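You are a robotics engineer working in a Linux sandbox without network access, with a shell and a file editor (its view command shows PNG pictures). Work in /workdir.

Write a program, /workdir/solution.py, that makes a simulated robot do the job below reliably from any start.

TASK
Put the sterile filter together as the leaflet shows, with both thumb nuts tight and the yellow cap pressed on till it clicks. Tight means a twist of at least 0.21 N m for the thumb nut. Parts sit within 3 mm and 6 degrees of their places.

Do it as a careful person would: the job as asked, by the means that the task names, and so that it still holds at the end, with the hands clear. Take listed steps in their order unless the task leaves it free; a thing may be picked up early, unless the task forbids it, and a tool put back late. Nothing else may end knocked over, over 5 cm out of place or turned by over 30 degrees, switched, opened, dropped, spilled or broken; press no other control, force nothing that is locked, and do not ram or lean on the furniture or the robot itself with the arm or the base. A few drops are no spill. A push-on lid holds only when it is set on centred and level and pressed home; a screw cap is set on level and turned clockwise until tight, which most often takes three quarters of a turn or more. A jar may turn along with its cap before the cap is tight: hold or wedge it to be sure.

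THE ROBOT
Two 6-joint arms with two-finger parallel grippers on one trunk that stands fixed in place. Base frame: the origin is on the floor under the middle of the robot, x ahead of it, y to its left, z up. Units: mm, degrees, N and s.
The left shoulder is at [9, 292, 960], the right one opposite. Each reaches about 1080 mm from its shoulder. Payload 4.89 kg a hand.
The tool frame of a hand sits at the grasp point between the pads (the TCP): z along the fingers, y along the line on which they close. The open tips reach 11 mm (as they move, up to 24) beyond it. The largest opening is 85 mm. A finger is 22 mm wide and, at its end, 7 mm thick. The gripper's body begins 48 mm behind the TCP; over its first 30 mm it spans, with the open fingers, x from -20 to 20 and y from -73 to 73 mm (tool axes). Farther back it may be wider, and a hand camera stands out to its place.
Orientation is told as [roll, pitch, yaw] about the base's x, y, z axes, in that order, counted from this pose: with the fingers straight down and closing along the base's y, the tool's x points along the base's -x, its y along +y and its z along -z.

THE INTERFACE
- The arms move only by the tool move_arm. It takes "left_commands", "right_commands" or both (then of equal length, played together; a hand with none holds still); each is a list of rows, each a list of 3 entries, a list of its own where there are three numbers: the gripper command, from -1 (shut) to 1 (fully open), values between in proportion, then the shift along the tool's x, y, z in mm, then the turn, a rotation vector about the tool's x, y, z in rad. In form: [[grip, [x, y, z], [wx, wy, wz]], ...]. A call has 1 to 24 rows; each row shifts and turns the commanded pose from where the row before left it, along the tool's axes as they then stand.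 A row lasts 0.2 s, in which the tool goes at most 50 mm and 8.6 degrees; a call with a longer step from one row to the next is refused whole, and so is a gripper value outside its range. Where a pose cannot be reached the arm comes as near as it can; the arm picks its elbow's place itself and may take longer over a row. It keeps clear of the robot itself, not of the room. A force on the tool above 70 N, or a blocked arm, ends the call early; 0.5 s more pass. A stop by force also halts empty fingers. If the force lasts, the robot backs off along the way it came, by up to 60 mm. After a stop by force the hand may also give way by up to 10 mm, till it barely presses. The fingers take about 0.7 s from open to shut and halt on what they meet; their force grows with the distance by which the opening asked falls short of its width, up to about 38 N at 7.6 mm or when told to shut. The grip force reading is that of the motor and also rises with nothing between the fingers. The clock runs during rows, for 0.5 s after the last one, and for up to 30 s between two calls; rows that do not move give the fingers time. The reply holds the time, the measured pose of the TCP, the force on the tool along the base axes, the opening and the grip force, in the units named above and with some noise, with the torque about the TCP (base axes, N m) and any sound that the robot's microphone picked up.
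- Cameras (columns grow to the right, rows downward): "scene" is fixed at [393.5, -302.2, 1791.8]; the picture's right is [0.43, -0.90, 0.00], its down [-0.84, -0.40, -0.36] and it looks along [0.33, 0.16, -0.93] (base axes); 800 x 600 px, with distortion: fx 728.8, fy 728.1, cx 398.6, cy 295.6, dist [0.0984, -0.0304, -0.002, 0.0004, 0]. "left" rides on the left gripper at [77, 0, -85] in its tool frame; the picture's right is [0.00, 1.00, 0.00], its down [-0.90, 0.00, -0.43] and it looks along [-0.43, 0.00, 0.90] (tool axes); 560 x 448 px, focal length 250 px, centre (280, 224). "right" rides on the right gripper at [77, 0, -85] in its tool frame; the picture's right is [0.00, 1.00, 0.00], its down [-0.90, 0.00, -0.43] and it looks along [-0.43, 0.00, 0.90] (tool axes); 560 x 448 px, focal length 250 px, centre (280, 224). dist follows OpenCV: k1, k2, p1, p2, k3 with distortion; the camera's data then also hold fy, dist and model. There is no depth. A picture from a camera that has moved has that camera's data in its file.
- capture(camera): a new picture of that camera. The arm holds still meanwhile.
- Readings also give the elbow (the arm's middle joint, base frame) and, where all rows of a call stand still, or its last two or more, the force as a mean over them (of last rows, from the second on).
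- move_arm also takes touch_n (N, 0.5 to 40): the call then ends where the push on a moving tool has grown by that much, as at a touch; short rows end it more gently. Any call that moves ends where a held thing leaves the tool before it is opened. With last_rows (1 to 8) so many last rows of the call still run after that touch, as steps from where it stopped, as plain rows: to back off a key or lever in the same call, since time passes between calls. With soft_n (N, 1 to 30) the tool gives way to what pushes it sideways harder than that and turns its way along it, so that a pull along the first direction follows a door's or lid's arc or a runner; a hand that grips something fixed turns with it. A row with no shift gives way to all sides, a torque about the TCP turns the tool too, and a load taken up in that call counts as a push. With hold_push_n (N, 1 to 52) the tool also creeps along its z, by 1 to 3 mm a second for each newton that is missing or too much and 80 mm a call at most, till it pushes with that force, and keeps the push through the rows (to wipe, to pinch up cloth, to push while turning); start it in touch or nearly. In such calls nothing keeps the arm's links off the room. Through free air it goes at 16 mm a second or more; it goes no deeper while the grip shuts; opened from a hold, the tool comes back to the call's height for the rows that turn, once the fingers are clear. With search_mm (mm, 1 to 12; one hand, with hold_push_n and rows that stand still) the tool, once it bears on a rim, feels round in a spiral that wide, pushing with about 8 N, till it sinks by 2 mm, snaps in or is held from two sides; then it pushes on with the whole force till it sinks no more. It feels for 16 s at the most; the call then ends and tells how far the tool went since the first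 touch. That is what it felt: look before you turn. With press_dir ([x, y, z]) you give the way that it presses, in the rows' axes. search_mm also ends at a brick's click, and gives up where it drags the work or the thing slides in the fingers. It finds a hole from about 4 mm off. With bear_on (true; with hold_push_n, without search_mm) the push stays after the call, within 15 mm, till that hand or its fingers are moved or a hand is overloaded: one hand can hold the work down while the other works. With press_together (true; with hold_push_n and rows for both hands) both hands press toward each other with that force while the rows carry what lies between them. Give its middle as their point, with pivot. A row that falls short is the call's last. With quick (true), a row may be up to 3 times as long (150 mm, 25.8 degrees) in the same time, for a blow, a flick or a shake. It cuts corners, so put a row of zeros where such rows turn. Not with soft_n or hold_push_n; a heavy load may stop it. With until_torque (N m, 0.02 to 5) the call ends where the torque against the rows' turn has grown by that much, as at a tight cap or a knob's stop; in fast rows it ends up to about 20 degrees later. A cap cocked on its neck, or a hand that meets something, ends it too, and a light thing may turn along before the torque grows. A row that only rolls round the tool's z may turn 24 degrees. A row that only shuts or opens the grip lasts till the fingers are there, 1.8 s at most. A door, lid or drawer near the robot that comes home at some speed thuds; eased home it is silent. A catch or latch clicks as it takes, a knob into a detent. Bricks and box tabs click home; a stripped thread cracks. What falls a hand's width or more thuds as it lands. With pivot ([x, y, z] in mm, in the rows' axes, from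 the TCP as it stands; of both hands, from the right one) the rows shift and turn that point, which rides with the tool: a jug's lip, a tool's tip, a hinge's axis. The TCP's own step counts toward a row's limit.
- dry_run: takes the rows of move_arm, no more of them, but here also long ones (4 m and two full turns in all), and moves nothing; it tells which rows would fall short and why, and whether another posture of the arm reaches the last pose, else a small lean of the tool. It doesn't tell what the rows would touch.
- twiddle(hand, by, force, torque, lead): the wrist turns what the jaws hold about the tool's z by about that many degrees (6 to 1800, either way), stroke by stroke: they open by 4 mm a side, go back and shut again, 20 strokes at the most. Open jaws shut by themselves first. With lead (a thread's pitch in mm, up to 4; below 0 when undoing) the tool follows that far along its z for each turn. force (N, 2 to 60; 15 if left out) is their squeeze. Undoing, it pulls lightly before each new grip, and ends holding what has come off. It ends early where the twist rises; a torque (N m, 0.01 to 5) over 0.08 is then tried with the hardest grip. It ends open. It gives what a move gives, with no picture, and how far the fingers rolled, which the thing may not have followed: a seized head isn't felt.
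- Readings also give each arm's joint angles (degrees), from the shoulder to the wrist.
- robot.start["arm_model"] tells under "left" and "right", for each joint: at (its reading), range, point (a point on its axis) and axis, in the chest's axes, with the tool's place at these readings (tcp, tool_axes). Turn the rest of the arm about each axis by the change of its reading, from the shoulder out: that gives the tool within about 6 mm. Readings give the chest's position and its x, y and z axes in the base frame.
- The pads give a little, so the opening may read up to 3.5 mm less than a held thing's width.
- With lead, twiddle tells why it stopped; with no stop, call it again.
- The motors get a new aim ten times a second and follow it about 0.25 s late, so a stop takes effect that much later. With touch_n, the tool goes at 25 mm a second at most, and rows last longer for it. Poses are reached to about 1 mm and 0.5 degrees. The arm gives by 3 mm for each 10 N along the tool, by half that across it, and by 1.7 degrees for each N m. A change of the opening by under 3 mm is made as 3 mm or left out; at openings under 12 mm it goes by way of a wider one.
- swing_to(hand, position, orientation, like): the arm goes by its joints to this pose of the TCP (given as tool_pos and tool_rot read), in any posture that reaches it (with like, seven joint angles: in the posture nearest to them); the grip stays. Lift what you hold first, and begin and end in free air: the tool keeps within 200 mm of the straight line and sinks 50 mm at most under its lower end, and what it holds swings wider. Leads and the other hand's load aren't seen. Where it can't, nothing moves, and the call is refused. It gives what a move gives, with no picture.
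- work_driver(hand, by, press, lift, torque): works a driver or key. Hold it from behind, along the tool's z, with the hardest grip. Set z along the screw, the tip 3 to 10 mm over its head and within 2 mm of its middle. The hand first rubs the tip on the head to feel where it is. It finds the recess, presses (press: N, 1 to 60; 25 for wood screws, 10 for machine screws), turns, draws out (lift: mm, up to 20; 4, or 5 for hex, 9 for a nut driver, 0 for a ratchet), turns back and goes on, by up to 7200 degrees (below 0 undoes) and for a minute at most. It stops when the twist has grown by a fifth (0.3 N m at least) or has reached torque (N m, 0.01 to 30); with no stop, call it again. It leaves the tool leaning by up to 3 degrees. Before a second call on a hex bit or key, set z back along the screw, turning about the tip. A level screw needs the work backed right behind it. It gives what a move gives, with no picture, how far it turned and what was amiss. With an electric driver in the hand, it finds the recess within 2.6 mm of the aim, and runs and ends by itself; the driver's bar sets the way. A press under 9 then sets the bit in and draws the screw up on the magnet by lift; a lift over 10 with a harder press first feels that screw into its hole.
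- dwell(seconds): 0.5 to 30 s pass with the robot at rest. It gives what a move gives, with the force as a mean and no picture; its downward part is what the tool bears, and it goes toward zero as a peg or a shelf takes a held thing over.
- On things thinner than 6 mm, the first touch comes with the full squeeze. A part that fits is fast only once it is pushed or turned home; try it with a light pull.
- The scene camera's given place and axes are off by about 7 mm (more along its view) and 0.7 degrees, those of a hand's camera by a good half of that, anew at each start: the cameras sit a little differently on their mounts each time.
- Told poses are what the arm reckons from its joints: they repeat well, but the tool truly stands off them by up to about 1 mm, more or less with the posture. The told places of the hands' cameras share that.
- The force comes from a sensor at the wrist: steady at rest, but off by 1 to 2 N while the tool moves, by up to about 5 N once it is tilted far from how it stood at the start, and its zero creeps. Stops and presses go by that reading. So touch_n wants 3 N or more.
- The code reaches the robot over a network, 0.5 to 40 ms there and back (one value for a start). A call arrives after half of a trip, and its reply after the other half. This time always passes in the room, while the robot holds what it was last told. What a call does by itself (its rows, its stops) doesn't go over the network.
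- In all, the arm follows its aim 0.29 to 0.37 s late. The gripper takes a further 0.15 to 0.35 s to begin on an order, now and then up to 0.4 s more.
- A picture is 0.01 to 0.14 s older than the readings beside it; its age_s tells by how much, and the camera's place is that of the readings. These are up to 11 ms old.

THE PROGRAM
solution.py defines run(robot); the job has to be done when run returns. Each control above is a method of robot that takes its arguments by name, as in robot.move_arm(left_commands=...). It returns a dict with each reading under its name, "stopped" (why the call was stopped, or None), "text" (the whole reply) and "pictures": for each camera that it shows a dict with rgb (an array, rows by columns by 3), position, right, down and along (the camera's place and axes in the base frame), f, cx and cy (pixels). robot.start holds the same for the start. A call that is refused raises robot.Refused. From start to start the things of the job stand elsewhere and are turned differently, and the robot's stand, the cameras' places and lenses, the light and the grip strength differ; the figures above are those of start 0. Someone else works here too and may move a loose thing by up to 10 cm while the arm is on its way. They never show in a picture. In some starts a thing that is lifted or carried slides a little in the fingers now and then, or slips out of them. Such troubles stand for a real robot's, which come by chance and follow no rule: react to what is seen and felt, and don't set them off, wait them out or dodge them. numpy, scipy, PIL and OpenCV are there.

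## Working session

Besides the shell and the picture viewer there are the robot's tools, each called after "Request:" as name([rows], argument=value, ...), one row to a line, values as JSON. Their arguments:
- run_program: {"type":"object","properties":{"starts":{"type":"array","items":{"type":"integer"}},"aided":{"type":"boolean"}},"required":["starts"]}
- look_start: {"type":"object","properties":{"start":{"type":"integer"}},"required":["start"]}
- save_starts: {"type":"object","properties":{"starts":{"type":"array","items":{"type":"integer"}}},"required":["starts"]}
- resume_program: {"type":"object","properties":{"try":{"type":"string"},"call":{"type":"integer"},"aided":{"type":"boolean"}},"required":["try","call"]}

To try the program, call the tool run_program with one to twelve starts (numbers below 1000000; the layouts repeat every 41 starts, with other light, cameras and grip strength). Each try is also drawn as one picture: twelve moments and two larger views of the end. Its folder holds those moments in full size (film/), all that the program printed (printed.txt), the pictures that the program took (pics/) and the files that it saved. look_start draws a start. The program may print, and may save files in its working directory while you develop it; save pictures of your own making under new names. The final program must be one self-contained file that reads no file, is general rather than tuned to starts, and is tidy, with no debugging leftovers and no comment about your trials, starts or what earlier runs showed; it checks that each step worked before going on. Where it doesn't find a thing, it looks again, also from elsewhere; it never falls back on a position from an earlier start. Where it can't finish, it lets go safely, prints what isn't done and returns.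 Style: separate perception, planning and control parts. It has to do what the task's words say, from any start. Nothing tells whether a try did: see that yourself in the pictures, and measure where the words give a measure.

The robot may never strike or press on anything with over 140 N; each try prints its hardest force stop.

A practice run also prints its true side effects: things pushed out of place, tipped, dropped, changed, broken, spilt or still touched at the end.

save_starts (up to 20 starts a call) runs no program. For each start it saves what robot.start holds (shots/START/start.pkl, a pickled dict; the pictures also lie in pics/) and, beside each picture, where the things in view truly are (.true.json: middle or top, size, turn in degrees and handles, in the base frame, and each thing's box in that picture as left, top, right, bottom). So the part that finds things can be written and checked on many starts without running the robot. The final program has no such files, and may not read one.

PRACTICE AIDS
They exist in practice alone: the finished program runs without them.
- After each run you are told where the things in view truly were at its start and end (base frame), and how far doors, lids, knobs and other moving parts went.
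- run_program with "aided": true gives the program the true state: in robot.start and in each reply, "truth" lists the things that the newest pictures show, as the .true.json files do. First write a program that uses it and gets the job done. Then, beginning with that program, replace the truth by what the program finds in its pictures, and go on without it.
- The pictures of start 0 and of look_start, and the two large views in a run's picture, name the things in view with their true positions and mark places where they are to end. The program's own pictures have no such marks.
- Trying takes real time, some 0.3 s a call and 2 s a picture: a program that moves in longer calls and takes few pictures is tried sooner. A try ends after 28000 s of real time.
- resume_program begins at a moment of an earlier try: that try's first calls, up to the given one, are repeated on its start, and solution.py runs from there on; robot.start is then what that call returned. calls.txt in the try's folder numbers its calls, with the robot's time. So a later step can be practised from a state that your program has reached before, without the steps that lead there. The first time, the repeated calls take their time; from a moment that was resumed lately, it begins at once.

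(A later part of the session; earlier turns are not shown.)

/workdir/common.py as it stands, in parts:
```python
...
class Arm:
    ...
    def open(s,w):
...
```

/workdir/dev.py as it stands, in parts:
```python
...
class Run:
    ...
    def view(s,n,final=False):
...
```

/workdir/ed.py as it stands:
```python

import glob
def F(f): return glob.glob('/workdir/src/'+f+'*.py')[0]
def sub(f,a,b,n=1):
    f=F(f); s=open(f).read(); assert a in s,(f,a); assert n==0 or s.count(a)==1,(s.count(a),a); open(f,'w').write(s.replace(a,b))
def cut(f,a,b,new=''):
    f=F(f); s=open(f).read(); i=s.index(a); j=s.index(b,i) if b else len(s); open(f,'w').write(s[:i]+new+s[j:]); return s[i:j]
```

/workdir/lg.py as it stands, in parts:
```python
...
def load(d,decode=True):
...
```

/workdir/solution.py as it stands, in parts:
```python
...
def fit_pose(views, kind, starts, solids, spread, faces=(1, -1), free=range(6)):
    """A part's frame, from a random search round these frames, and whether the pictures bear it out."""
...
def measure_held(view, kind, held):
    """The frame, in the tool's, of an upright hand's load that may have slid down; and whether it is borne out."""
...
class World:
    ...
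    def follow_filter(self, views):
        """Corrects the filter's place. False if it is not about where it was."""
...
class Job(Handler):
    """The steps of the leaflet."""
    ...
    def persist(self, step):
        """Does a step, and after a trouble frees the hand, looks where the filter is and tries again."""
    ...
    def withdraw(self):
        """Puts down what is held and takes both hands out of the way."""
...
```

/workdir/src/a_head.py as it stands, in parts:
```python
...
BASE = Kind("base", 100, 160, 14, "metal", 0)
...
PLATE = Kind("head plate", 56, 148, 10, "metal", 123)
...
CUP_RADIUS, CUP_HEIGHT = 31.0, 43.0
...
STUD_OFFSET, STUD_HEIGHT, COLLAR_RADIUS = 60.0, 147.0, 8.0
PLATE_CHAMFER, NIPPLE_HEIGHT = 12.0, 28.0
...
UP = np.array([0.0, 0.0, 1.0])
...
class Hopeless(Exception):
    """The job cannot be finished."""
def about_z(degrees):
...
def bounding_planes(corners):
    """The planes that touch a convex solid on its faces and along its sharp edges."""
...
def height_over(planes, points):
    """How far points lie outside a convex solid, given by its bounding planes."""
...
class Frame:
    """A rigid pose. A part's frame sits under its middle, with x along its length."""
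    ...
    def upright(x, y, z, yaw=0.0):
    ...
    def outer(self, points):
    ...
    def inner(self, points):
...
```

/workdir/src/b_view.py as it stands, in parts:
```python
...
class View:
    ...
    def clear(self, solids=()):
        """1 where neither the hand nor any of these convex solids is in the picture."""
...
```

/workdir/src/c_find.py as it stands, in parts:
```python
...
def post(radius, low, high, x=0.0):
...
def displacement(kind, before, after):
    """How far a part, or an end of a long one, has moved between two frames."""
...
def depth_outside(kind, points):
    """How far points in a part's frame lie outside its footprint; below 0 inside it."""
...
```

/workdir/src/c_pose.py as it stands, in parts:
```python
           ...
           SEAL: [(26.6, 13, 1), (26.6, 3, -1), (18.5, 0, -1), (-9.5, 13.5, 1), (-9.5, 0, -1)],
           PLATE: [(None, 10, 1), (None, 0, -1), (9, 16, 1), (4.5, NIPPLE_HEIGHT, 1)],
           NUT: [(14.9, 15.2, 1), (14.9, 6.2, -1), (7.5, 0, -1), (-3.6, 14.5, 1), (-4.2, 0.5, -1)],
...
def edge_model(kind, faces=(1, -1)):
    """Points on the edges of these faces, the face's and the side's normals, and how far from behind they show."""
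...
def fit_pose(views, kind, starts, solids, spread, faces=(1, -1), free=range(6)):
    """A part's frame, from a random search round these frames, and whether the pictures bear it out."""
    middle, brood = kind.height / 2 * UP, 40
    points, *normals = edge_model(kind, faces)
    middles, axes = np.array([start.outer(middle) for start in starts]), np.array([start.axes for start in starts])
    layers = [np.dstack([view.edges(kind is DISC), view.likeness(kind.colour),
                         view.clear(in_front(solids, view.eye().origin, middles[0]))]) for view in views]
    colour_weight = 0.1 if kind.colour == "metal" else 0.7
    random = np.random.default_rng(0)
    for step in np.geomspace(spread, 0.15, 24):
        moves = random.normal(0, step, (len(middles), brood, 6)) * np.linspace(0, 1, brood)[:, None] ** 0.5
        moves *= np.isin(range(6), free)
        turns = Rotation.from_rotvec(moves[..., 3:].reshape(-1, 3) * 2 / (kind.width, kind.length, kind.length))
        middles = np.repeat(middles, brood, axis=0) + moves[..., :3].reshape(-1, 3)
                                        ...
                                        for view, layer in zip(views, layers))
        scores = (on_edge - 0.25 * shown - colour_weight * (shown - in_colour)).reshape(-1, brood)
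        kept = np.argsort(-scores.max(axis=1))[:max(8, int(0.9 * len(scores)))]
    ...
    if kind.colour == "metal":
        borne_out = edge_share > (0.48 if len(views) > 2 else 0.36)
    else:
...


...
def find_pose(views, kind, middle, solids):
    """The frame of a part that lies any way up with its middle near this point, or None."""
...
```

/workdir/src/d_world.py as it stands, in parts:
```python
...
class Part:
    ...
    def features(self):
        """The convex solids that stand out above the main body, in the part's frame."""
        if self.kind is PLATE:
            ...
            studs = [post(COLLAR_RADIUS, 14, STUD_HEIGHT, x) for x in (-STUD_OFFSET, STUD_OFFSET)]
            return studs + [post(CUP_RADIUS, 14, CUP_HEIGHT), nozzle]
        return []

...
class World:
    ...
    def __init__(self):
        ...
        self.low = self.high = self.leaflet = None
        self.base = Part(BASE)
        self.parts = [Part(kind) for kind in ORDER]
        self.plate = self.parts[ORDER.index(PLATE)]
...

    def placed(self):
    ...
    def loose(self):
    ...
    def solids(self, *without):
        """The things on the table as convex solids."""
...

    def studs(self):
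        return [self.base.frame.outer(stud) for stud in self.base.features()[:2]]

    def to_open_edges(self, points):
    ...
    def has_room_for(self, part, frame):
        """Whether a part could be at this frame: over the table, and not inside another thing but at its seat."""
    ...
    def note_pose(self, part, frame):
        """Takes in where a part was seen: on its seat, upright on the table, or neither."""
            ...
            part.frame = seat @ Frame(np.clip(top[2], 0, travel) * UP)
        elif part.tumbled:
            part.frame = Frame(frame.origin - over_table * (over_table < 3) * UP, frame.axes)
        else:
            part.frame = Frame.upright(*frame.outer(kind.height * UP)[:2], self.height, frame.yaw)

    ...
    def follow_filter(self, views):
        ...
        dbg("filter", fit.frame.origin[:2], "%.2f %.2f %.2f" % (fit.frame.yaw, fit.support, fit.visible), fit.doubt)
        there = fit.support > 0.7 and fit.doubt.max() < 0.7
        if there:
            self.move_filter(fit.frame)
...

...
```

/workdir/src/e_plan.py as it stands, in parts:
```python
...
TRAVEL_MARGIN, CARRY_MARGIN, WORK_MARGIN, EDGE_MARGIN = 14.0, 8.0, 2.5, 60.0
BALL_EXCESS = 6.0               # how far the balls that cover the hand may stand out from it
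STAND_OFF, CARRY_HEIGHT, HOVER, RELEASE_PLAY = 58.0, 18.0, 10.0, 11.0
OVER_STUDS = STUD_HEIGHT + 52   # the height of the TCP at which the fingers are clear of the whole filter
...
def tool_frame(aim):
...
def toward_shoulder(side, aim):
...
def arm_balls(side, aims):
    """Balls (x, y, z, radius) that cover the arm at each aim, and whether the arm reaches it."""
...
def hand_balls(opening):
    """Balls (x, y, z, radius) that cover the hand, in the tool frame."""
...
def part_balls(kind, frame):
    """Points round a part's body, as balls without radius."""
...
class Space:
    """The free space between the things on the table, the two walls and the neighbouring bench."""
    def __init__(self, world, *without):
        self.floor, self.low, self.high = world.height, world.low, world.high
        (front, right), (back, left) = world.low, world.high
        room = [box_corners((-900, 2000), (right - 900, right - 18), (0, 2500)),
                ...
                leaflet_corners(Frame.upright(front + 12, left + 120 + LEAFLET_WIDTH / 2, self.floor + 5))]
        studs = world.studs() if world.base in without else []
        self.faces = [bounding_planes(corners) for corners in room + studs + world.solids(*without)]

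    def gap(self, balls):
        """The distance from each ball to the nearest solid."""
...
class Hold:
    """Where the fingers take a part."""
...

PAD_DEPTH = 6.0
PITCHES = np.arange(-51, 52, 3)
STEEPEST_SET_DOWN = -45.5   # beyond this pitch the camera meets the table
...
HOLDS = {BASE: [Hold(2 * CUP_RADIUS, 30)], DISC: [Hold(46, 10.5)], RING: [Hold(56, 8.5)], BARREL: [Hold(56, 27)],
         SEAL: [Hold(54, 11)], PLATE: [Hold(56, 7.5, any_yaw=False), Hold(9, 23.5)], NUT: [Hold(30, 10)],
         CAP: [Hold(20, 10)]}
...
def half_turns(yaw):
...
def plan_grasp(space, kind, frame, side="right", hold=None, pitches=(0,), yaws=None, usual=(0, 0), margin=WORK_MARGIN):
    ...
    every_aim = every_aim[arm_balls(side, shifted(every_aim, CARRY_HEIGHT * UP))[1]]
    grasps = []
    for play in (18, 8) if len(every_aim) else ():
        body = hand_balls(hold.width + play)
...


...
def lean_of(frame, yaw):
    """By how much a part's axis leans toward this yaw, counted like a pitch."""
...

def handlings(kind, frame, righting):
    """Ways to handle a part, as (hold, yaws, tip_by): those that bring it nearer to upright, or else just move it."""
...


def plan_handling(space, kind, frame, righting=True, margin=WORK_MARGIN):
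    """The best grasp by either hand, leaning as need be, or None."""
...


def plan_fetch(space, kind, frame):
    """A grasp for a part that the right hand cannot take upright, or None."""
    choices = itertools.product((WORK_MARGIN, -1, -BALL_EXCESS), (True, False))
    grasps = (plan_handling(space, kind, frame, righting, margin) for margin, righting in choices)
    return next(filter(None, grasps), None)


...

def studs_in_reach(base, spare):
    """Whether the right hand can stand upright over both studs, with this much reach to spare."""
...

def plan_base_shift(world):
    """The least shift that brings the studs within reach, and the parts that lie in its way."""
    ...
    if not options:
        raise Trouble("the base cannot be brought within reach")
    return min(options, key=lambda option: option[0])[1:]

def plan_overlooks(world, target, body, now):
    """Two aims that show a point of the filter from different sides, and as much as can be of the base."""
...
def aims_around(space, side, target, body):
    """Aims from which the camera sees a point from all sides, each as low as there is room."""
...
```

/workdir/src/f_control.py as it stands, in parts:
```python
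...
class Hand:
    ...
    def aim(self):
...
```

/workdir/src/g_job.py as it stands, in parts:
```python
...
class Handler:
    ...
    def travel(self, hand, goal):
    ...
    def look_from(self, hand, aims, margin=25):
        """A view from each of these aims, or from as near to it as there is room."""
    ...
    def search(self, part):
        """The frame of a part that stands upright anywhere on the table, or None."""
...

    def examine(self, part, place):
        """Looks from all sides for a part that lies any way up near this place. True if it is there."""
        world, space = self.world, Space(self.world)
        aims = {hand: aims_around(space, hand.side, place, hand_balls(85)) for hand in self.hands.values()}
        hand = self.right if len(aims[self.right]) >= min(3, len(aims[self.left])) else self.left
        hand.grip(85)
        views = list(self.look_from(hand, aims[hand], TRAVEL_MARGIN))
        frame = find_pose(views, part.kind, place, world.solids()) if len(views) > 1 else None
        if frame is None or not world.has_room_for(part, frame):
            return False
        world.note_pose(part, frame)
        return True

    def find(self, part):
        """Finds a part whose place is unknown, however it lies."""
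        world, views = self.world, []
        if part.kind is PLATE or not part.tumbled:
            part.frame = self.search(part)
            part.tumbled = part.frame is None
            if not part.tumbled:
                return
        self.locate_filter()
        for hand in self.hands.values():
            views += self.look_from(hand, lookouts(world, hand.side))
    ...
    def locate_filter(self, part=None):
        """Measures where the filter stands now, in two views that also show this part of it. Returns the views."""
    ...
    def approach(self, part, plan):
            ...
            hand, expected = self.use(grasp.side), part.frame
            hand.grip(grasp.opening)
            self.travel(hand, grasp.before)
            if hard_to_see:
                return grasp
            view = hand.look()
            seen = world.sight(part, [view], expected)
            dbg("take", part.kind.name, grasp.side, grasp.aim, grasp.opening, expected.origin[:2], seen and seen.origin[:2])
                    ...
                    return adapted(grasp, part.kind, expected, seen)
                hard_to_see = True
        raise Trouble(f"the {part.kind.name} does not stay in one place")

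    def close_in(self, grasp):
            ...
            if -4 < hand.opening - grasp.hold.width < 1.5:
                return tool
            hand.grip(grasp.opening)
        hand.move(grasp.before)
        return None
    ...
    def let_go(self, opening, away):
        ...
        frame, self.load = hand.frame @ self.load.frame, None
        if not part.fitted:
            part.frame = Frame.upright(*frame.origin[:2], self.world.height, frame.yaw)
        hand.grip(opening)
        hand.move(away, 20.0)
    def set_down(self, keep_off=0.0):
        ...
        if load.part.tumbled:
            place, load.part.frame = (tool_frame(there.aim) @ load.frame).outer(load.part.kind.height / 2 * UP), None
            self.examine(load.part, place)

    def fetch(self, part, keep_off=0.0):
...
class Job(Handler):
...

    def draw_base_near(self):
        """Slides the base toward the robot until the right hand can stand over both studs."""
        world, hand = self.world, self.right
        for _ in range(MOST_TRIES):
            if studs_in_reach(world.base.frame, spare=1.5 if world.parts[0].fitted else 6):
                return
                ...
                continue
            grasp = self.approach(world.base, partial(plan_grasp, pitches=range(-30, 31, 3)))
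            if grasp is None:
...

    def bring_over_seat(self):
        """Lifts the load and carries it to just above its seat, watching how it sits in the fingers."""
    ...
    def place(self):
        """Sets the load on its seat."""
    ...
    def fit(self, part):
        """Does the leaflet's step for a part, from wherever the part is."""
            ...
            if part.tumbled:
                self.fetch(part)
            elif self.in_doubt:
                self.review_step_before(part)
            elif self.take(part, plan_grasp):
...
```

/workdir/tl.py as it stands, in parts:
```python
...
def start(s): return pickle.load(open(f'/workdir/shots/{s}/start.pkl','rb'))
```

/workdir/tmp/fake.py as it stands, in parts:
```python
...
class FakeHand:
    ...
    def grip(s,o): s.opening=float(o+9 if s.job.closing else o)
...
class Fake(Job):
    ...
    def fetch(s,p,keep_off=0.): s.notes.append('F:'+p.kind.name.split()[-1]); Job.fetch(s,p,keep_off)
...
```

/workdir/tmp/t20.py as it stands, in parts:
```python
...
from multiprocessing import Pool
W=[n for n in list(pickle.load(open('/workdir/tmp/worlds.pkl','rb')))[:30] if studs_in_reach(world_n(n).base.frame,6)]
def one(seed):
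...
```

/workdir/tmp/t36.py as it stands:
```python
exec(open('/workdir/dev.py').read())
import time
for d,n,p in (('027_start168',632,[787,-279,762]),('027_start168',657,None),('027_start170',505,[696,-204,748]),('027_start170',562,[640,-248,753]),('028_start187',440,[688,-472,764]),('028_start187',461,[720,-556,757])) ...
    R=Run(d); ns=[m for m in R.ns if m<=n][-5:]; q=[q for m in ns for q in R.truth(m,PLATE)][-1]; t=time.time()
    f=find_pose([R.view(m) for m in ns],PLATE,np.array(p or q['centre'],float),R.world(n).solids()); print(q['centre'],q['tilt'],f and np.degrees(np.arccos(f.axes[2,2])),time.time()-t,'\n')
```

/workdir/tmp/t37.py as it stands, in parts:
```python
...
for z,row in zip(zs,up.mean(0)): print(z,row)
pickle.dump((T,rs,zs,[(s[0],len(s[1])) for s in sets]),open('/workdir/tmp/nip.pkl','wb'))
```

```bash
cd /workdir && export OMP_NUM_THREADS=1 OPENBLAS_NUM_THREADS=1; python3 - <<'E'
import pickle,numpy as np
T,rs,zs,N=pickle.load(open('/workdir/tmp/nip.pkl','rb'))
for t,n in zip(T,N): print(n,round(t[7,14],2),round(t[17,4],2))
from ed import *
sub('c_pose','(9, 16, 1), (4.5, NIPPLE_HEIGHT, 1)]','(10.2, 17, 1), (4.8, 27.3, 1)]')
sub('c_pose','''    colour_weight = 0.1 if kind.colour == "metal" else 0.7
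''','''    colour_weight = 0.1 if kind.colour == "metal" else 0.7
    faintest_edge = 0.12 if kind is PLATE else 0.25
''')
sub('c_pose','on_edge - 0.25 * shown','on_edge - faintest_edge * shown')
# ---- world
sub('d_world','''return studs + [post(CUP_RADIUS, 14, CUP_HEIGHT), nozzle]''','''return studs + [nozzle, post(CUP_RADIUS, 14, CUP_HEIGHT)]''')
sub('d_world','''    def studs(self):
        return [self.base.frame.outer(stud) for stud in self.base.features()[:2]]
''','''    def round_the_cup(self):
        return [self.base.frame.outer(solid) for solid in self.base.features()[:-1]]
''')
sub('d_world','''        self.base = Part(BASE)
''','''        self.vain_grips = []    # rows of (a part's x, y, z, the hand's yaw and pitch), since a grip last worked
        self.base = Part(BASE)
''')
sub('d_world','''        there = fit.support > 0.7 and fit.doubt.max() < 0.7
''','''        may_be_covered = self.plate.frame is None and displacement(BASE, self.base.frame, fit.frame) < 3
        there = fit.support > (0.3 if may_be_covered else 0.7) and fit.doubt.max() < 0.7
''')
# ---- planning
sub('e_plan','''        self.floor, self.low, self.high = world.height, world.low, world.high
''','''        self.floor, self.low, self.high, self.vain_grips = world.height, world.low, world.high, world.vain_grips
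''')
sub('e_plan','''        studs = world.studs() if world.base in without else []
        self.faces = [bounding_planes(corners) for corners in room + studs + world.solids(*without)]
''','''        things = world.solids(*without) + (world.round_the_cup() if world.base in without else [])
        self.faces = [bounding_planes(corners) for corners in room + things]
''')
sub('e_plan','''    grasps = []
    for play in (18, 8)''','''    for vain in space.vain_grips:
        if np.linalg.norm(vain[:3] - frame.origin) < 4:
            every_aim = every_aim[np.linalg.norm(every_aim[:, 3:] - vain[3:], axis=1) > 18]
    grasps = []
    for play in (18, 8)''')
cut('e_plan','def handlings(','def plan_handling(','''def hold_across(kind, frame, yaw):
    """A hold on the middle of a part, however it lies, for a hand at this yaw."""
    return Hold(np.ptp(frame.outer(edge_model(kind)[0]) @ about_z(yaw)[:, 1]), kind.height / 2)


def handlings(kind, frame, righting):
    """Ways to handle a part, as (hold, yaws, tip_by): those that bring it nearer to upright, or else just move it."""
    axis = frame.axes[:, 2]
    holds = HOLDS[kind] if axis[2] > -0.3 else HOLDS[kind][:1]
    if abs(axis[2]) > 0.98:
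        return list(itertools.product(holds, [None], (-90, 90) if righting and axis[2] < 0 else (0,)))
    ways = []
    for hold in holds:
        ahead = axis if hold.any_yaw else np.cross(frame.axes[:, 1], UP)
        for yaw in half_turns(np.degrees(np.arctan2(ahead[1], ahead[0]))):
            square_on = hold.any_yaw or abs(frame.axes[2, 1]) < 0.25
            lean = lean_of(frame, yaw)
            wanted = 90 * (np.sign(lean) * (abs(lean) > 97) if righting else np.round(lean / 90))
            ways.append((hold if square_on else hold_across(kind, frame, yaw), [yaw], np.clip(wanted - lean, -96, 96)))
    if not righting:
        ways += [(hold_across(kind, frame, yaw), half_turns(yaw), 0) for yaw in ways[0][1] + np.arange(15, 180, 15)]
    return [way for way in ways if way[0].width < WIDEST_HOLD]


''')
sub('e_plan','PAD_DEPTH = 6.0\n','PAD_DEPTH, WIDEST_HOLD = 6.0, 67.0\n')
sub('e_plan','''    choices = itertools.product((WORK_MARGIN, -1, -BALL_EXCESS), (True, False))
    grasps = (plan_handling(space, kind, frame, righting, margin) for margin, righting in choices)
    return next(filter(None, grasps), None)
''','''    choices = ((True, WORK_MARGIN), (False, WORK_MARGIN), (False, -1), (False, -BALL_EXCESS))
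    return next(filter(None, (plan_handling(space, kind, frame, *choice) for choice in choices)), None)
''')
cut('e_plan','def studs_in_reach(','def plan_overlooks(','''def stands_well(base, spare, clear_of=()):
    """Whether the right hand can stand upright over both studs and has room at these points, with some to spare."""
    aims = [np.r_[base.outer([x, 0, OVER_STUDS]) + (spare, 0, 0), 0, 0] for x in (-STUD_OFFSET, STUD_OFFSET)]
    has_room = all(depth_outside(BASE, base.inner(point)) > HAND_ROOM + spare for point in clear_of)
    return has_room and arm_balls("right", np.array(aims))[1].all()


def is_hemmed_in(world, part):
    """Whether a part lies beside the base and is hard to get at there."""
    beside = 0 < depth_outside(BASE, world.base.frame.inner(part.frame.origin)) < HAND_ROOM
    return beside and (len(world.vain_grips) > 1 or not plan_fetch(Space(world, part), part.kind, part.frame))


def plan_base_shift(world, clear_of):
    """The least shift after which the base stands well, and the parts that lie in its way."""
    base = world.base.frame
    fixed = [bounding_planes(solid) for solid in world.solids(*world.placed())]
    options = []
    for bearing in range(-60, 61, 10):
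        shifts = np.outer(range(6, 300, 3), about_z(bearing) @ toward_shoulder("right", base.origin))
        shift = next((shift for shift in shifts if stands_well(Frame(shift) @ base, 12, clear_of)), None)
        if shift is None:
            continue
        rims = part_balls(BASE, base)[:, :3] + np.linspace(shifts[0] * 2 / 3, shift, 8)[:, None]
        if all(height_over(planes, rims).min() > 3 for planes in fixed) and (rims[..., :2] > world.low).all():
            gaps = {part: depth_outside(part.kind, part.frame.inner(rims)).min(axis=1) for part in world.loose()}
            blockers = [part for part, gap in gaps.items() if gap.min() < min(22, gap[0]) and not part.tumbled]
            options.append((np.linalg.norm(shift) + 12 * len(blockers), shift, blockers))
    if not options:
        raise Hopeless("there is no room to shift the base")
    return min(options, key=lambda option: option[0])[1:]


''')
sub('e_plan','''STAND_OFF, CARRY''','''HAND_ROOM = 40.0                # so far from the base, a hand can get at a part
STAND_OFF, CARRY''')
# ---- job
cut('g_job','    def examine(','        self.locate_filter()\n        for hand','''    def examine(self, part, place):
        """Looks from all sides for a part that lies any way up near this place. True if it is there."""
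        world, space = self.world, Space(self.world)
        top = place + max(part.kind.length / 2 - 30, 0) * UP
        aims = {hand: aims_around(space, hand.side, top, hand_balls(85)) for hand in self.hands.values()}
        hand = self.right if len(aims[self.right]) >= min(3, len(aims[self.left])) else self.left
        hand.grip(85)
        views, part.frame = list(self.look_from(hand, aims[hand], TRAVEL_MARGIN)), None
        frame = find_pose(views, part.kind, place, world.solids()) if len(views) > 1 else None
        if frame is not None and world.has_room_for(part, frame):
            world.note_pose(part, frame)
        return part.frame is not None

    def find(self, part):
        """Finds a part whose place is unknown, however it lies."""
        world, views = self.world, []
        if not part.tumbled:
            part.frame = self.search(part)
            part.tumbled = part.frame is None
            if not part.tumbled:
                return
''')
sub('g_job','''            hand.grip(grasp.opening)
            self.travel(hand, grasp.before)
            if hard_to_see:
                return grasp
''','''            hand.grip(grasp.opening)
            world.vain_grips.append(np.r_[expected.origin, grasp.aim[3:]])      # until it has worked
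            self.travel(hand, grasp.before)
            if hard_to_see:
                return grasp
''')
sub('g_job','''                hard_to_see = True
''','''                hard_to_see = True
            world.vain_grips.pop()
''')
sub('g_job','''< 1.5:
                return tool
''','''< 1.5:
                self.world.vain_grips.clear()
                return tool
''')
sub('g_job','''        if not part.fitted:
            part.frame = Frame.upright(*frame.origin[:2], self.world.height, frame.yaw)
''','''        if not part.fitted:
            part.frame = frame if part.tumbled else Frame.upright(*frame.origin[:2], self.world.height, frame.yaw)
''')
sub('g_job','''            place, load.part.frame = (tool_frame(there.aim) @ load.frame).outer(load.part.kind.height / 2 * UP), None
            self.examine(load.part, place)
''','''            self.examine(load.part, load.part.frame.outer(load.part.kind.height / 2 * UP))
''')
sub('g_job','''    def draw_base_near(self):
        """Slides the base toward the robot until the right hand can stand over both studs."""''','''    def draw_base_near(self, *clear_of):
        """Slides the base toward the robot till the right hand can stand over both studs, and away from points."""''')
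sub('g_job','studs_in_reach(world.base.frame, spare=1.5 if world.parts[0].fitted else 6)','stands_well(world.base.frame, 1.5 if world.parts[0].fitted else 6, clear_of)')
sub('g_job','plan_base_shift(world)','plan_base_shift(world, clear_of)')
sub('g_job','pitches=range(-30, 31, 3)','pitches=PITCHES')
sub('g_job','"the base cannot be brought within reach"','"the base cannot be shifted"')
sub('g_job','''            if part.tumbled:
                self.fetch(part)
''','''            if part.tumbled:
                self.retrieve(part)
''')
sub('g_job','''            else:
                self.fetch(part)
''','''            else:
                self.retrieve(part)
''')
sub('g_job','''    def bring_over_seat(self):''','''    def retrieve(self, part):
        """Takes one step toward having a part where the right hand can take it upright."""
        if is_hemmed_in(self.world, part):
            part.tumbled = True
            self.draw_base_near(part.frame.origin)
            part.frame = None
        else:
            self.fetch(part)

    def bring_over_seat(self):''')
E
sed -i 's/studs_in_reach/stands_well/g' tmp/t20.py tmp/t21.py tmp/fake.py; ./final.sh; python3 tmp/t36.py
```

```text
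('027_start168', 5) 0.32 0.2
('027_start168', 5) 0.3 0.39
('027_start170', 5) 0.04 0.04
('028_start187', 5) -0.01 -0.0
('026_start144', 5) 0.36 0.24
('026_start145', 4) 0.28 0.38
('026_start146', 2) 0.37 0.41
('026_start147', 5) 0.4 0.33
('026_start148', 2) 0.32 0.31
('026_start149', 5) 0.36 0.34
('026_start150', 5) 0.36 0.47
('026_start151', 5) 0.35 0.38
('026_start152', 5) 0.39 0.37
('026_start164', 5) 0.5 0.42
('026_start165', 3) 0.38 0.53
('026_start167', 2) 0.35 0.3
1976 solution.py
once: ['isinstance', 'staticmethod', 'dict', '__matmul__']
pose head plate 5 [ 789.38 -278.59  752.88] [-0.3   0.03  0.95] 0.71 1.00 True
pose head plate 5 [ 789.38 -278.59  752.88] [-0.3   0.03  0.95] 0.71 1.00 True
[787.0, -279.0, 762.0] 17 17.40078266302989 14.84235668182373 

pose head plate 5 [ 745.29 -274.83  744.35] [-0.  0.  1.] 0.73 1.00 True
pose head plate 5 [ 745.31 -274.83  744.34] [-0.  0.  1.] 0.73 1.00 True
[745.0, -275.0, 754.0] 0 0.13820142731355434 14.532346725463867 

pose head plate 5 [ 662.59 -234.77  758.98] [ 0.34 -0.5  -0.8 ] 0.91 0.98 True
pose head plate 5 [ 662.57 -234.75  759.1 ] [ 0.34 -0.5  -0.8 ] 0.91 0.98 True
[666.0, -240.0, 753.0] 143 143.0615807689723 14.406037330627441 

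pose head plate 5 [ 662.52 -234.73  759.21] [ 0.34 -0.5  -0.8 ] 0.91 0.98 True
pose head plate 5 [ 662.44 -234.79  759.16] [ 0.34 -0.49 -0.8 ] 0.92 0.99 True
[666.0, -240.0, 753.0] 143 143.30500250843008 14.420101165771484 

pose head plate 5 [ 703.38 -512.17  762.52] [ 0. -0. -1.] 0.85 1.00 True
pose head plate 5 [ 703.35 -512.14  762.54] [ 0. -0. -1.] 0.85 1.00 True
[703.0, -513.0, 754.0] 180 179.78046483030883 14.283383131027222 

pose head plate 5 [ 704.59 -515.22  762.41] [-0. -0. -1.] 0.86 1.00 True
pose head plate 5 [ 704.56 -515.18  762.43] [ 0. -0. -1.] 0.86 1.00 True
[704.0, -516.0, 754.0] 180 179.89708344893538 14.260659456253052 
```

```bash
cd /workdir && export OMP_NUM_THREADS=1 OPENBLAS_NUM_THREADS=1; python3 - <<'E'
from ed import *
sub('e_plan',' and not part.tumbled]',']')
cut('e_plan','def is_hemmed_in(','def plan_base_shift(','''def is_hemmed_in(world, part):
    """Whether a part lies close behind the base and is hard to get at there."""
    base, place = world.base.frame, part.frame.origin
    behind = (base.origin - place) @ toward_shoulder("right", place) > 30
    close = 0 < depth_outside(BASE, base.inner(place)) < HAND_ROOM
    return behind and close and (len(world.vain_grips) > 1 or not plan_fetch(Space(world, part), part.kind, part.frame))


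''')
E
cat > mkresume.py <<'E'
# builds solution.py so that it can be resumed at the listed (run, call) moments with the world that was known then
import sys,glob,pickle,base64,numpy as np
sys.path.insert(0,'/workdir'); import lg
S=[]
for a in sys.argv[1:]:
    d,n=a.split(':'); n=int(n); L=lg.load('/workdir/runs/'+d,False); st=[]
    with open('/workdir/runs/'+d+'/state.pkl','rb') as f:
        while True:
            try: st.append(pickle.load(f))
            except Exception: break
    e=[q for q in st if q['n']<=n][-1]; cams={}
    for q in st: cams[q['side']]=(q['err'],q['cal'],q['hue'])
    S.append((np.array(L[n][3]['right_tool_pos']),e,cams))
src=''.join(open(f).read() for f in sorted(glob.glob('/workdir/src/*.py')))
src+='''

import base64 as _b, pickle as _p
def run(robot):
    _, e, cams = min(_p.loads(_b.b64decode(%r)), key=lambda s: np.linalg.norm(s[0] - robot.start['right_tool_pos']))
    job = Job(robot); w = job.world; F = lambda f: f and Frame(*f)
    w.height, w.low, w.high, w.leaflet = e['height'], e['low'], e['high'], F(e['leaflet'])
    for p, (f, fit) in zip([w.base] + w.parts, e['parts']): p.frame, p.fitted, p.tumbled = F(f), fit, f is None
    for s, h in job.hands.items(): h.camera.error, h.camera.calibrated, h.camera.table_hue = cams[s]
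    part = next(p for p in w.parts if not p.fitted); job.in_doubt = True
    try:
        job.persist(job.locate_filter); job.persist(partial(job.fit, part)); print("RECOVERED", part.kind.name)
    except Hopeless as reason: print("HOPELESS", reason)
    job.withdraw()
'''%base64.b64encode(pickle.dumps(S))
open('/workdir/solution.py','w').write(src+open('/workdir/recorder.py').read())
E
cat > tmp/t38.py <<'E'
# the plate's in-hand and seated measurements, replayed
exec(open('/workdir/dev.py').read())
import re
out=[]
dbg=lambda *a:out.append(a)
for d in sorted(glob.glob('/workdir/runs/02[3-6]*'))[int(sys.argv[1])::2]:
    R=Run(d); line=d[-12:]
    for m in re.finditer(r'#(\d+) pose head plate ([12]) \[([^\]]*)\] \[([^\]]*)\] (\S+)',open(d+'/dbg.txt').read()):
        n=int(m[1]); w=R.world(n); out.clear()
        if m[2]=='1': measure_held(R.view(n),PLATE,w.load[1])
        else:
            V=[R.view(q) for q in [q for q in R.ns if q<=n][-2:]]; w.follow_filter(V); out.clear(); fit_pose(V,PLATE,[w.plate.frame]*8,w.solids(w.plate),3.0,faces=(1,))
        o=out[0]; line+='  %s>%s d%.2f'%(m[5],o[5][:4],np.linalg.norm(o[3]-np.array(m[3].split(),float)))
    print(line,flush=True)
E
(python3 tmp/t38.py 0 > tmp/o0.txt 2>&1 &  python3 tmp/t38.py 1 > tmp/o1.txt 2>&1; wait); cat tmp/o0.txt tmp/o1.txt | sort
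```

```text
/023_start84  0.90>0.63 d0.30  0.99>0.73 d0.12  0.90>0.62 d0.25  0.98>0.70 d0.07  0.79>0.62 d0.07  0.73>0.60 d0.40
/023_start93  0.98>0.68 d0.05  0.93>0.64 d0.09  0.70>0.52 d0.17  0.76>0.63 d0.45
/023_start94  0.91>0.63 d0.02  0.83>0.58 d0.14  0.63>0.48 d0.15  0.71>0.59 d0.17
/023_start96  0.93>0.69 d0.09  0.98>0.71 d0.04  0.79>0.62 d0.11  0.81>0.65 d0.21
/023_start97  0.88>0.59 d0.18  0.93>0.64 d0.34  0.79>0.60 d0.16  0.81>0.64 d0.46
/024_start84  0.88>0.60 d0.40  0.87>0.61 d0.17  0.98>0.74 d0.07  0.86>0.60 d0.25  0.92>0.68 d0.07  0.76>0.62 d0.16  0.74>0.61 d0.14
023_start102  1.00>0.73 d0.26  0.98>0.73 d0.23  0.82>0.65 d0.25  0.82>0.65 d0.17
023_start103  0.97>0.67 d0.20  0.92>0.64 d0.23
023_start104  0.88>0.60 d0.24  0.83>0.57 d0.36  0.66>0.49 d0.48  0.72>0.58 d0.53
023_start105  0.82>0.58 d0.23  0.85>0.58 d0.09  0.69>0.52 d0.69  0.72>0.56 d0.04
023_start107  0.91>0.65 d0.14  0.88>0.61 d0.39  0.67>0.51 d0.36  0.83>0.66 d0.03
023_start108  1.02>0.71 d0.13  0.97>0.67 d0.11  0.79>0.61 d0.37  0.80>0.65 d0.25
023_start110  0.97>0.67 d0.21  0.86>0.62 d0.20  0.70>0.55 d0.05  0.80>0.64 d0.14
024_start103  0.97>0.66 d0.11  0.91>0.63 d0.09  0.96>0.67 d0.07  0.92>0.64 d0.10  0.77>0.59 d0.13  0.76>0.59 d0.28
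024_start123  0.94>0.66 d0.10  0.89>0.63 d0.24  0.72>0.54 d0.07  0.80>0.64 d0.08
024_start124  1.00>0.69 d0.14  0.86>0.68 d0.42  0.87>0.69 d0.18  0.79>0.64 d0.12
024_start125  0.84>0.56 d0.25  0.90>0.65 d0.10  0.75>0.61 d0.16  0.72>0.59 d0.39
024_start126  0.81>0.56 d0.17  0.72>0.48 d0.17  0.55>0.42 d0.21  0.62>0.51 d0.24
024_start127  0.96>0.66 d0.39  0.93>0.65 d0.10  0.81>0.62 d0.05  0.78>0.62 d0.38
024_start128  0.86>0.60 d0.04  0.91>0.63 d0.20  0.82>0.63 d0.11  0.79>0.63 d0.13  0.76>0.60 d0.31
024_start129  0.96>0.69 d0.07  0.96>0.67 d0.27  0.82>0.61 d0.23  0.85>0.68 d0.29
024_start130  0.86>0.62 d0.07  0.84>0.59 d0.08  0.62>0.46 d0.09  0.69>0.54 d0.19
024_start131  0.85>0.60 d0.21  0.89>0.61 d0.11  0.73>0.57 d0.09  0.82>0.65 d0.12
024_start132  0.92>0.65 d0.14  0.89>0.67 d0.12  0.72>0.54 d0.06  0.73>0.61 d0.31
025_start126  0.81>0.55 d0.08  0.71>0.49 d0.13  0.55>0.41 d0.12  0.63>0.52 d0.13
025_start133  0.89>0.63 d0.17  0.84>0.59 d0.14  0.66>0.49 d0.14  0.75>0.59 d0.23
025_start134  0.89>0.61 d0.14  0.80>0.57 d0.14  0.63>0.48 d0.72  0.71>0.58 d0.19
025_start135  0.96>0.69 d0.06  0.93>0.66 d0.10  0.81>0.61 d0.08  0.74>0.61 d0.33
025_start136  0.98>0.69 d0.08  0.93>0.65 d0.15  0.76>0.55 d0.11  0.72>0.61 d0.38
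025_start137  0.88>0.63 d0.24  0.90>0.62 d0.38  0.76>0.57 d0.30  0.72>0.57 d0.18
025_start138  0.93>0.68 d0.13  0.98>0.72 d0.05  0.81>0.63 d0.74  0.81>0.66 d0.09
025_start139  0.88>0.61 d0.09  0.82>0.58 d0.11  0.68>0.51 d0.14  0.71>0.57 d0.26
025_start140  0.94>0.68 d0.04  0.99>0.69 d0.13  0.81>0.60 d0.22  0.80>0.64 d0.12
025_start141  0.88>0.64 d0.24  0.78>0.59 d0.18  0.67>0.54 d0.11  0.69>0.56 d0.36
025_start142  0.94>0.69 d0.06  0.92>0.70 d0.29  0.87>0.67 d0.28  0.73>0.61 d0.78  0.78>0.61 d0.23
025_start143  0.95>0.68 d0.09  0.93>0.66 d0.10  0.81>0.63 d0.15  0.83>0.65 d0.13
026_start144  0.83>0.62 d0.19  0.82>0.60 d0.16  0.69>0.56 d0.11  0.72>0.57 d0.17
026_start145  0.89>0.63 d0.16  0.84>0.60 d0.13  0.92>0.65 d0.44  0.82>0.58 d0.18  0.65>0.50 d0.16  0.77>0.61 d0.14
026_start146  0.95>0.67 d0.11  0.88>0.65 d0.16  0.77>0.60 d0.77  0.79>0.62 d0.25
026_start147  0.92>0.66 d0.22  0.89>0.64 d0.06  0.74>0.59 d0.12  0.71>0.57 d0.08
026_start148  0.98>0.70 d0.06  0.89>0.65 d0.16  0.86>0.67 d0.32  0.87>0.69 d0.16
026_start149  0.97>0.67 d0.14  0.89>0.64 d0.19  0.80>0.63 d0.04  0.75>0.61 d0.13
026_start150  1.01>0.69 d0.21  0.96>0.68 d0.22  0.81>0.59 d0.17  0.89>0.69 d0.30
026_start151  0.99>0.69 d0.08  0.88>0.61 d0.11  0.73>0.55 d0.08  0.76>0.64 d0.30
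026_start152  0.99>0.67 d0.21  0.93>0.63 d0.11  0.81>0.59 d0.18  0.83>0.66 d0.34
026_start164  0.99>0.68 d0.21  0.92>0.64 d0.15  0.77>0.56 d0.22  0.85>0.67 d0.17
026_start165  0.94>0.66 d0.10  0.85>0.68 d0.16  0.84>0.68 d0.05  0.81>0.66 d0.20
026_start167  1.00>0.69 d0.28  0.93>0.66 d0.14  0.74>0.57 d0.14  0.83>0.65 d0.73
```

```bash
cd /workdir && export OMP_NUM_THREADS=1 OPENBLAS_NUM_THREADS=1; python3 - <<'E'
from ed import *
sub('c_pose','edge_share > (0.48 if len(views) > 2 else 0.36)','edge_share > faintest_edge + (0.24 if len(views) > 2 else 0.12)')
E
./final.sh; python3 mkresume.py 027_start168:975 027_start170:455 027_start175:330 027_start177:347 027_start180:740 028_start177:477 028_start183:413 028_start184:774 028_start185:443 028_start186:634 028_start186:330 028_start187:390; for a in 027_start168:975 027_start170:455 028_start186:330; do python3 sh.py ${a%:*} $((${a#*:}-2)) $((${a#*:}+1)) | cut -c1-100; done
```

```text
1978 solution.py
once: ['isinstance', '__matmul__', 'dict', 'staticmethod']
973 move r 1 g28  t2167.0 [917.9, -356.2, 932.3] [0.0, 0.0, 14.9] [-0.4, -0.6, -0.3] w 28.5 0.1  thu
974 move r 1 g31  t2168.6 [917.9, -356.2, 932.3] [0.0, 0.0, 14.9] [-0.3, -0.9, -0.3] w 31.4 0.1  
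975 move r 9 g31 {'touch_n': 10} t2171.1 [918.0, -356.1, 972.5] [0.0, 0.0, 14.9] [-0.6, -0.3, -0.3] 
976 move r 6 g31  t2173.1 [862.6, -288.1, 942.5] [0.1, 0.0, 30.0] [0.0, -0.5, -0.2] w 31.4 0.0  
453 move r 1 g64  t800.5 [768.9, -268.9, 918.2] [0.1, 0.0, 92.3] [-0.3, 0.6, 0.1] w 64.5 0.1  
454 move r 1 g67  t802.0 [768.9, -268.9, 918.2] [0.1, 0.0, 92.3] [-0.5, 0.9, 0.1] w 67.5 0.0  
455 move r 9 g67 {'touch_n': 10} t804.4 [768.9, -269.1, 957.4] [0.1, 0.0, 92.3] [0.3, 0.3, -0.6] w 6
456 move r 5 g67  t806.1 [806.0, -257.0, 941.0] [-0.2, 0.1, 90.2] [-0.3, 0.4, 0.2] w 67.5 0.1  
328 move r 1 g64  t581.3 [872.3, -217.5, 919.6] [-0.3, -0.1, 7.1] [0.0, -0.5, 0.1] w 64.4 0.1  thud
329 move r 1 g67  t582.9 [872.4, -217.5, 919.6] [-0.3, -0.1, 7.1] [-0.1, -0.6, -0.1] w 67.5 0.0  
330 move r 9 g67 {'touch_n': 10} t585.3 [872.1, -217.1, 960.3] [-0.3, -0.1, 7.1] [0.3, -0.9, 0.0] w 
331 move r 6 g67  t587.2 [907.6, -184.6, 941.8] [0.1, -0.2, -14.8] [0.3, -0.9, 0.4] w 67.5 0.1  
```

Request:
resume_program(try="027_start170", call=455, aided=true)

```text
start 170: the program ran to its end; ended at 1822 s after 449 calls; force stops 0; side effects: none; picture: runs/029_start170/film.png
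truly, at the start (base frame, mm): filter base middle [808.0, -259.0, 813.0], turned -88.0 degrees; porous support disc middle [688.0, -193.0, 747.0], turned 138.0 degrees; membrane ring middle [670.0, 67.0, 747.0], turned 81.0 degrees; filter barrel middle [909.0, 92.0, 767.0], turned 118.0 degrees; stepped seal middle [706.0, -34.0, 747.0], turned 23.0 degrees; head plate middle [667.0, -515.0, 754.0], turned 164.0 degrees; thumb nut middle [719.0, -398.0, 748.0], turned -169.0 degrees; thumb nut middle [778.0, -410.0, 748.0], turned 48.0 degrees; inlet cap middle [833.0, -474.0, 749.0], turned 116.0 degrees; track shoe middle [496.0, 301.0, 768.0], turned -95.0 degrees
truly, at the end (base frame, mm): filter base middle [808.0, -259.0, 813.0], turned -88.0 degrees; porous support disc middle [807.0, -259.0, 787.0], turned 27.0 degrees; membrane ring middle [807.0, -258.0, 795.0], turned -63.0 degrees; filter barrel middle [806.0, -258.0, 824.0], turned -77.0 degrees; stepped seal middle [806.0, -259.0, 855.0], turned 33.0 degrees; head plate middle [661.0, -223.0, 753.0], turned -156.0 degrees; thumb nut middle [719.0, -398.0, 748.0], turned -169.0 degrees; thumb nut middle [778.0, -410.0, 748.0], turned 48.0 degrees; inlet cap middle [833.0, -474.0, 749.0], turned 116.0 degrees; track shoe middle [496.0, 301.0, 768.0], turned -95.0 degrees; track shoe middle [495.0, 379.0, 768.0], turned -86.0 degrees; star nut middle [410.0, 365.0, 748.0], turned 90.0 degrees; retaining cap middle [390.0, 295.0, 747.0], turned 90.0 degrees; pump drive middle [465.0, 510.0, 811.0], turned -90.0 degrees; pump leaflet middle [719.0, 510.0, 873.0], turned -90.0 degrees
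#36 Trying again: the head plate could not be gripped
#74 Trying again: the head plate could not be gripped
#110 Trying again: the head plate could not be gripped
#147 Trying again: stopped in row 1 (right hand): the held thing left the tool; the commanded pose is now the measured one
#187 Trying again: the head plate could not be gripped
#226 Trying again: the head plate could not be gripped
#262 Trying again: the head plate could not be gripped
#301 Trying again: the head plate could not be gripped
#338 Trying again: the head plate could not be gripped
#375 Trying again: the head plate could not be gripped
#412 Trying again: the head plate could not be gripped
#448 Trying again: the head plate could not be gripped
#448 HOPELESS a step has failed again and again
```

Request:
resume_program(try="028_start183", call=413, aided=true)

```text
start 183: the program ran to its end; ended at 1422 s after 255 calls; force stops 0; side effects: none; picture: runs/030_start183/film.png
truly, at the start (base frame, mm): filter base middle [766.0, -181.0, 813.0], turned -82.0 degrees; porous support disc middle [727.0, -321.0, 747.0], turned 5.0 degrees; membrane ring middle [679.0, 0.0, 747.0], turned 60.0 degrees; filter barrel middle [774.0, 6.0, 767.0], turned -32.0 degrees; stepped seal middle [763.0, -435.0, 747.0], turned -115.0 degrees; head plate middle [627.0, -261.0, 754.0], turned 76.0 degrees; thumb nut middle [667.0, -449.0, 748.0], turned 138.0 degrees; thumb nut middle [659.0, -579.0, 748.0], turned -2.0 degrees; inlet cap middle [657.0, -380.0, 749.0], turned 55.0 degrees; track shoe middle [446.0, 301.0, 768.0], turned -95.0 degrees
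truly, at the end (base frame, mm): filter base middle [735.0, -187.0, 813.0], turned -81.0 degrees; porous support disc middle [734.0, -187.0, 787.0], turned 139.0 degrees; membrane ring middle [734.0, -188.0, 795.0], turned -64.0 degrees; filter barrel middle [736.0, -187.0, 824.0], turned 26.0 degrees; stepped seal middle [736.0, -187.0, 855.0], turned -156.0 degrees; head plate middle [734.0, -187.0, 877.0], turned 99.0 degrees; thumb nut middle [742.0, -247.0, 881.0], turned 129.0 degrees; thumb nut middle [659.0, -579.0, 748.0], turned -2.0 degrees; inlet cap middle [657.0, -380.0, 749.0], turned 55.0 degrees; track shoe middle [446.0, 301.0, 768.0], turned -95.0 degrees; track shoe middle [445.0, 379.0, 768.0], turned -86.0 degrees; star nut middle [360.0, 365.0, 748.0], turned 90.0 degrees; retaining cap middle [340.0, 295.0, 747.0], turned 90.0 degrees; pump drive middle [415.0, 510.0, 811.0], turned -90.0 degrees; star nut middle [288.0, 365.0, 748.0], turned 90.0 degrees; pump leaflet middle [669.0, 510.0, 873.0], turned -90.0 degrees
#37 Trying again: the thumb nut could not be gripped
#76 Trying again: the thumb nut could not be gripped
#254 RECOVERED thumb nut
```

Request:
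resume_program(try="027_start175", call=330, aided=true)

```text
start 175: the program ran to its end; ended at 830 s after 130 calls; force stops 0; side effects: none; picture: runs/031_start175/film.png
truly, at the start (base frame, mm): filter base middle [767.0, -183.0, 813.0], turned -84.0 degrees; porous support disc middle [774.0, -12.0, 747.0], turned 20.0 degrees; membrane ring middle [607.0, -64.0, 747.0], turned 65.0 degrees; filter barrel middle [809.0, 89.0, 767.0], turned 63.0 degrees; stepped seal middle [694.0, -398.0, 747.0], turned 172.0 degrees; head plate middle [638.0, -196.0, 754.0], turned -81.0 degrees; thumb nut middle [603.0, -364.0, 748.0], turned 113.0 degrees; thumb nut middle [772.0, -540.0, 748.0], turned 30.0 degrees; inlet cap middle [768.0, -397.0, 749.0], turned -81.0 degrees; track shoe middle [445.0, 301.0, 768.0], turned -95.0 degrees; track shoe middle [444.0, 379.0, 768.0], turned -86.0 degrees
truly, at the end (base frame, mm): filter base middle [767.0, -183.0, 813.0], turned -84.0 degrees; porous support disc middle [766.0, -184.0, 787.0], turned -47.0 degrees; membrane ring middle [766.0, -183.0, 795.0], turned -175.0 degrees; filter barrel middle [766.0, -183.0, 824.0], turned 61.0 degrees; stepped seal middle [766.0, -183.0, 855.0], turned 170.0 degrees; head plate middle [638.0, -196.0, 754.0], turned -81.0 degrees; thumb nut middle [603.0, -364.0, 748.0], turned 113.0 degrees; thumb nut middle [772.0, -540.0, 748.0], turned 30.0 degrees; inlet cap middle [768.0, -397.0, 749.0], turned -81.0 degrees; track shoe middle [445.0, 301.0, 768.0], turned -95.0 degrees; track shoe middle [444.0, 379.0, 768.0], turned -86.0 degrees; retaining cap middle [340.0, 295.0, 747.0], turned 90.0 degrees; pump leaflet middle [669.0, 510.0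, 873.0], turned -90.0 degrees
#40 Trying again: the seal could not be gripped
#129 RECOVERED seal
```

Request:
resume_program(try="028_start177", call=477, aided=true)

```text
start 177: the program ran to its end; ended at 1209 s after 148 calls; force stops 0; side effects: none; picture: runs/032_start177/film.png
truly, at the start (base frame, mm): filter base middle [778.0, -207.0, 813.0], turned -93.0 degrees; porous support disc middle [703.0, 77.0, 747.0], turned 37.0 degrees; membrane ring middle [906.0, 87.0, 747.0], turned 133.0 degrees; filter barrel middle [721.0, -20.0, 767.0], turned 26.0 degrees; stepped seal middle [678.0, -477.0, 747.0], turned 44.0 degrees; head plate middle [670.0, -217.0, 754.0], turned -92.0 degrees; thumb nut middle [725.0, -346.0, 748.0], turned -51.0 degrees; thumb nut middle [773.0, -461.0, 748.0], turned 100.0 degrees; inlet cap middle [807.0, -383.0, 749.0], turned 126.0 degrees
truly, at the end (base frame, mm): filter base middle [778.0, -207.0, 813.0], turned -93.0 degrees; porous support disc middle [777.0, -207.0, 787.0], turned 80.0 degrees; membrane ring middle [777.0, -207.0, 795.0], turned 16.0 degrees; filter barrel middle [777.0, -207.0, 824.0], turned 98.0 degrees; stepped seal middle [776.0, -207.0, 855.0], turned -117.0 degrees; head plate middle [777.0, -206.0, 877.0], turned -93.0 degrees; thumb nut middle [725.0, -346.0, 748.0], turned -51.0 degrees; thumb nut middle [773.0, -461.0, 748.0], turned 100.0 degrees; inlet cap middle [807.0, -383.0, 749.0], turned 126.0 degrees; track shoe middle [495.0, 301.0, 768.0], turned -95.0 degrees; track shoe middle [494.0, 379.0, 768.0], turned -86.0 degrees; star nut middle [410.0, 365.0, 748.0], turned 90.0 degrees; retaining cap middle [390.0, 295.0, 747.0], turned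 90.0 degrees; star nut middle [338.0, 365.0, 748.0], turned 90.0 degrees; pump drive middle [465.0, 510.0, 811.0], turned -90.0 degrees; pump leaflet middle [719.0, 510.0, 873.0], turned -90.0 degrees
#67 Trying again: the head plate could not be gripped
#147 RECOVERED head plate
```

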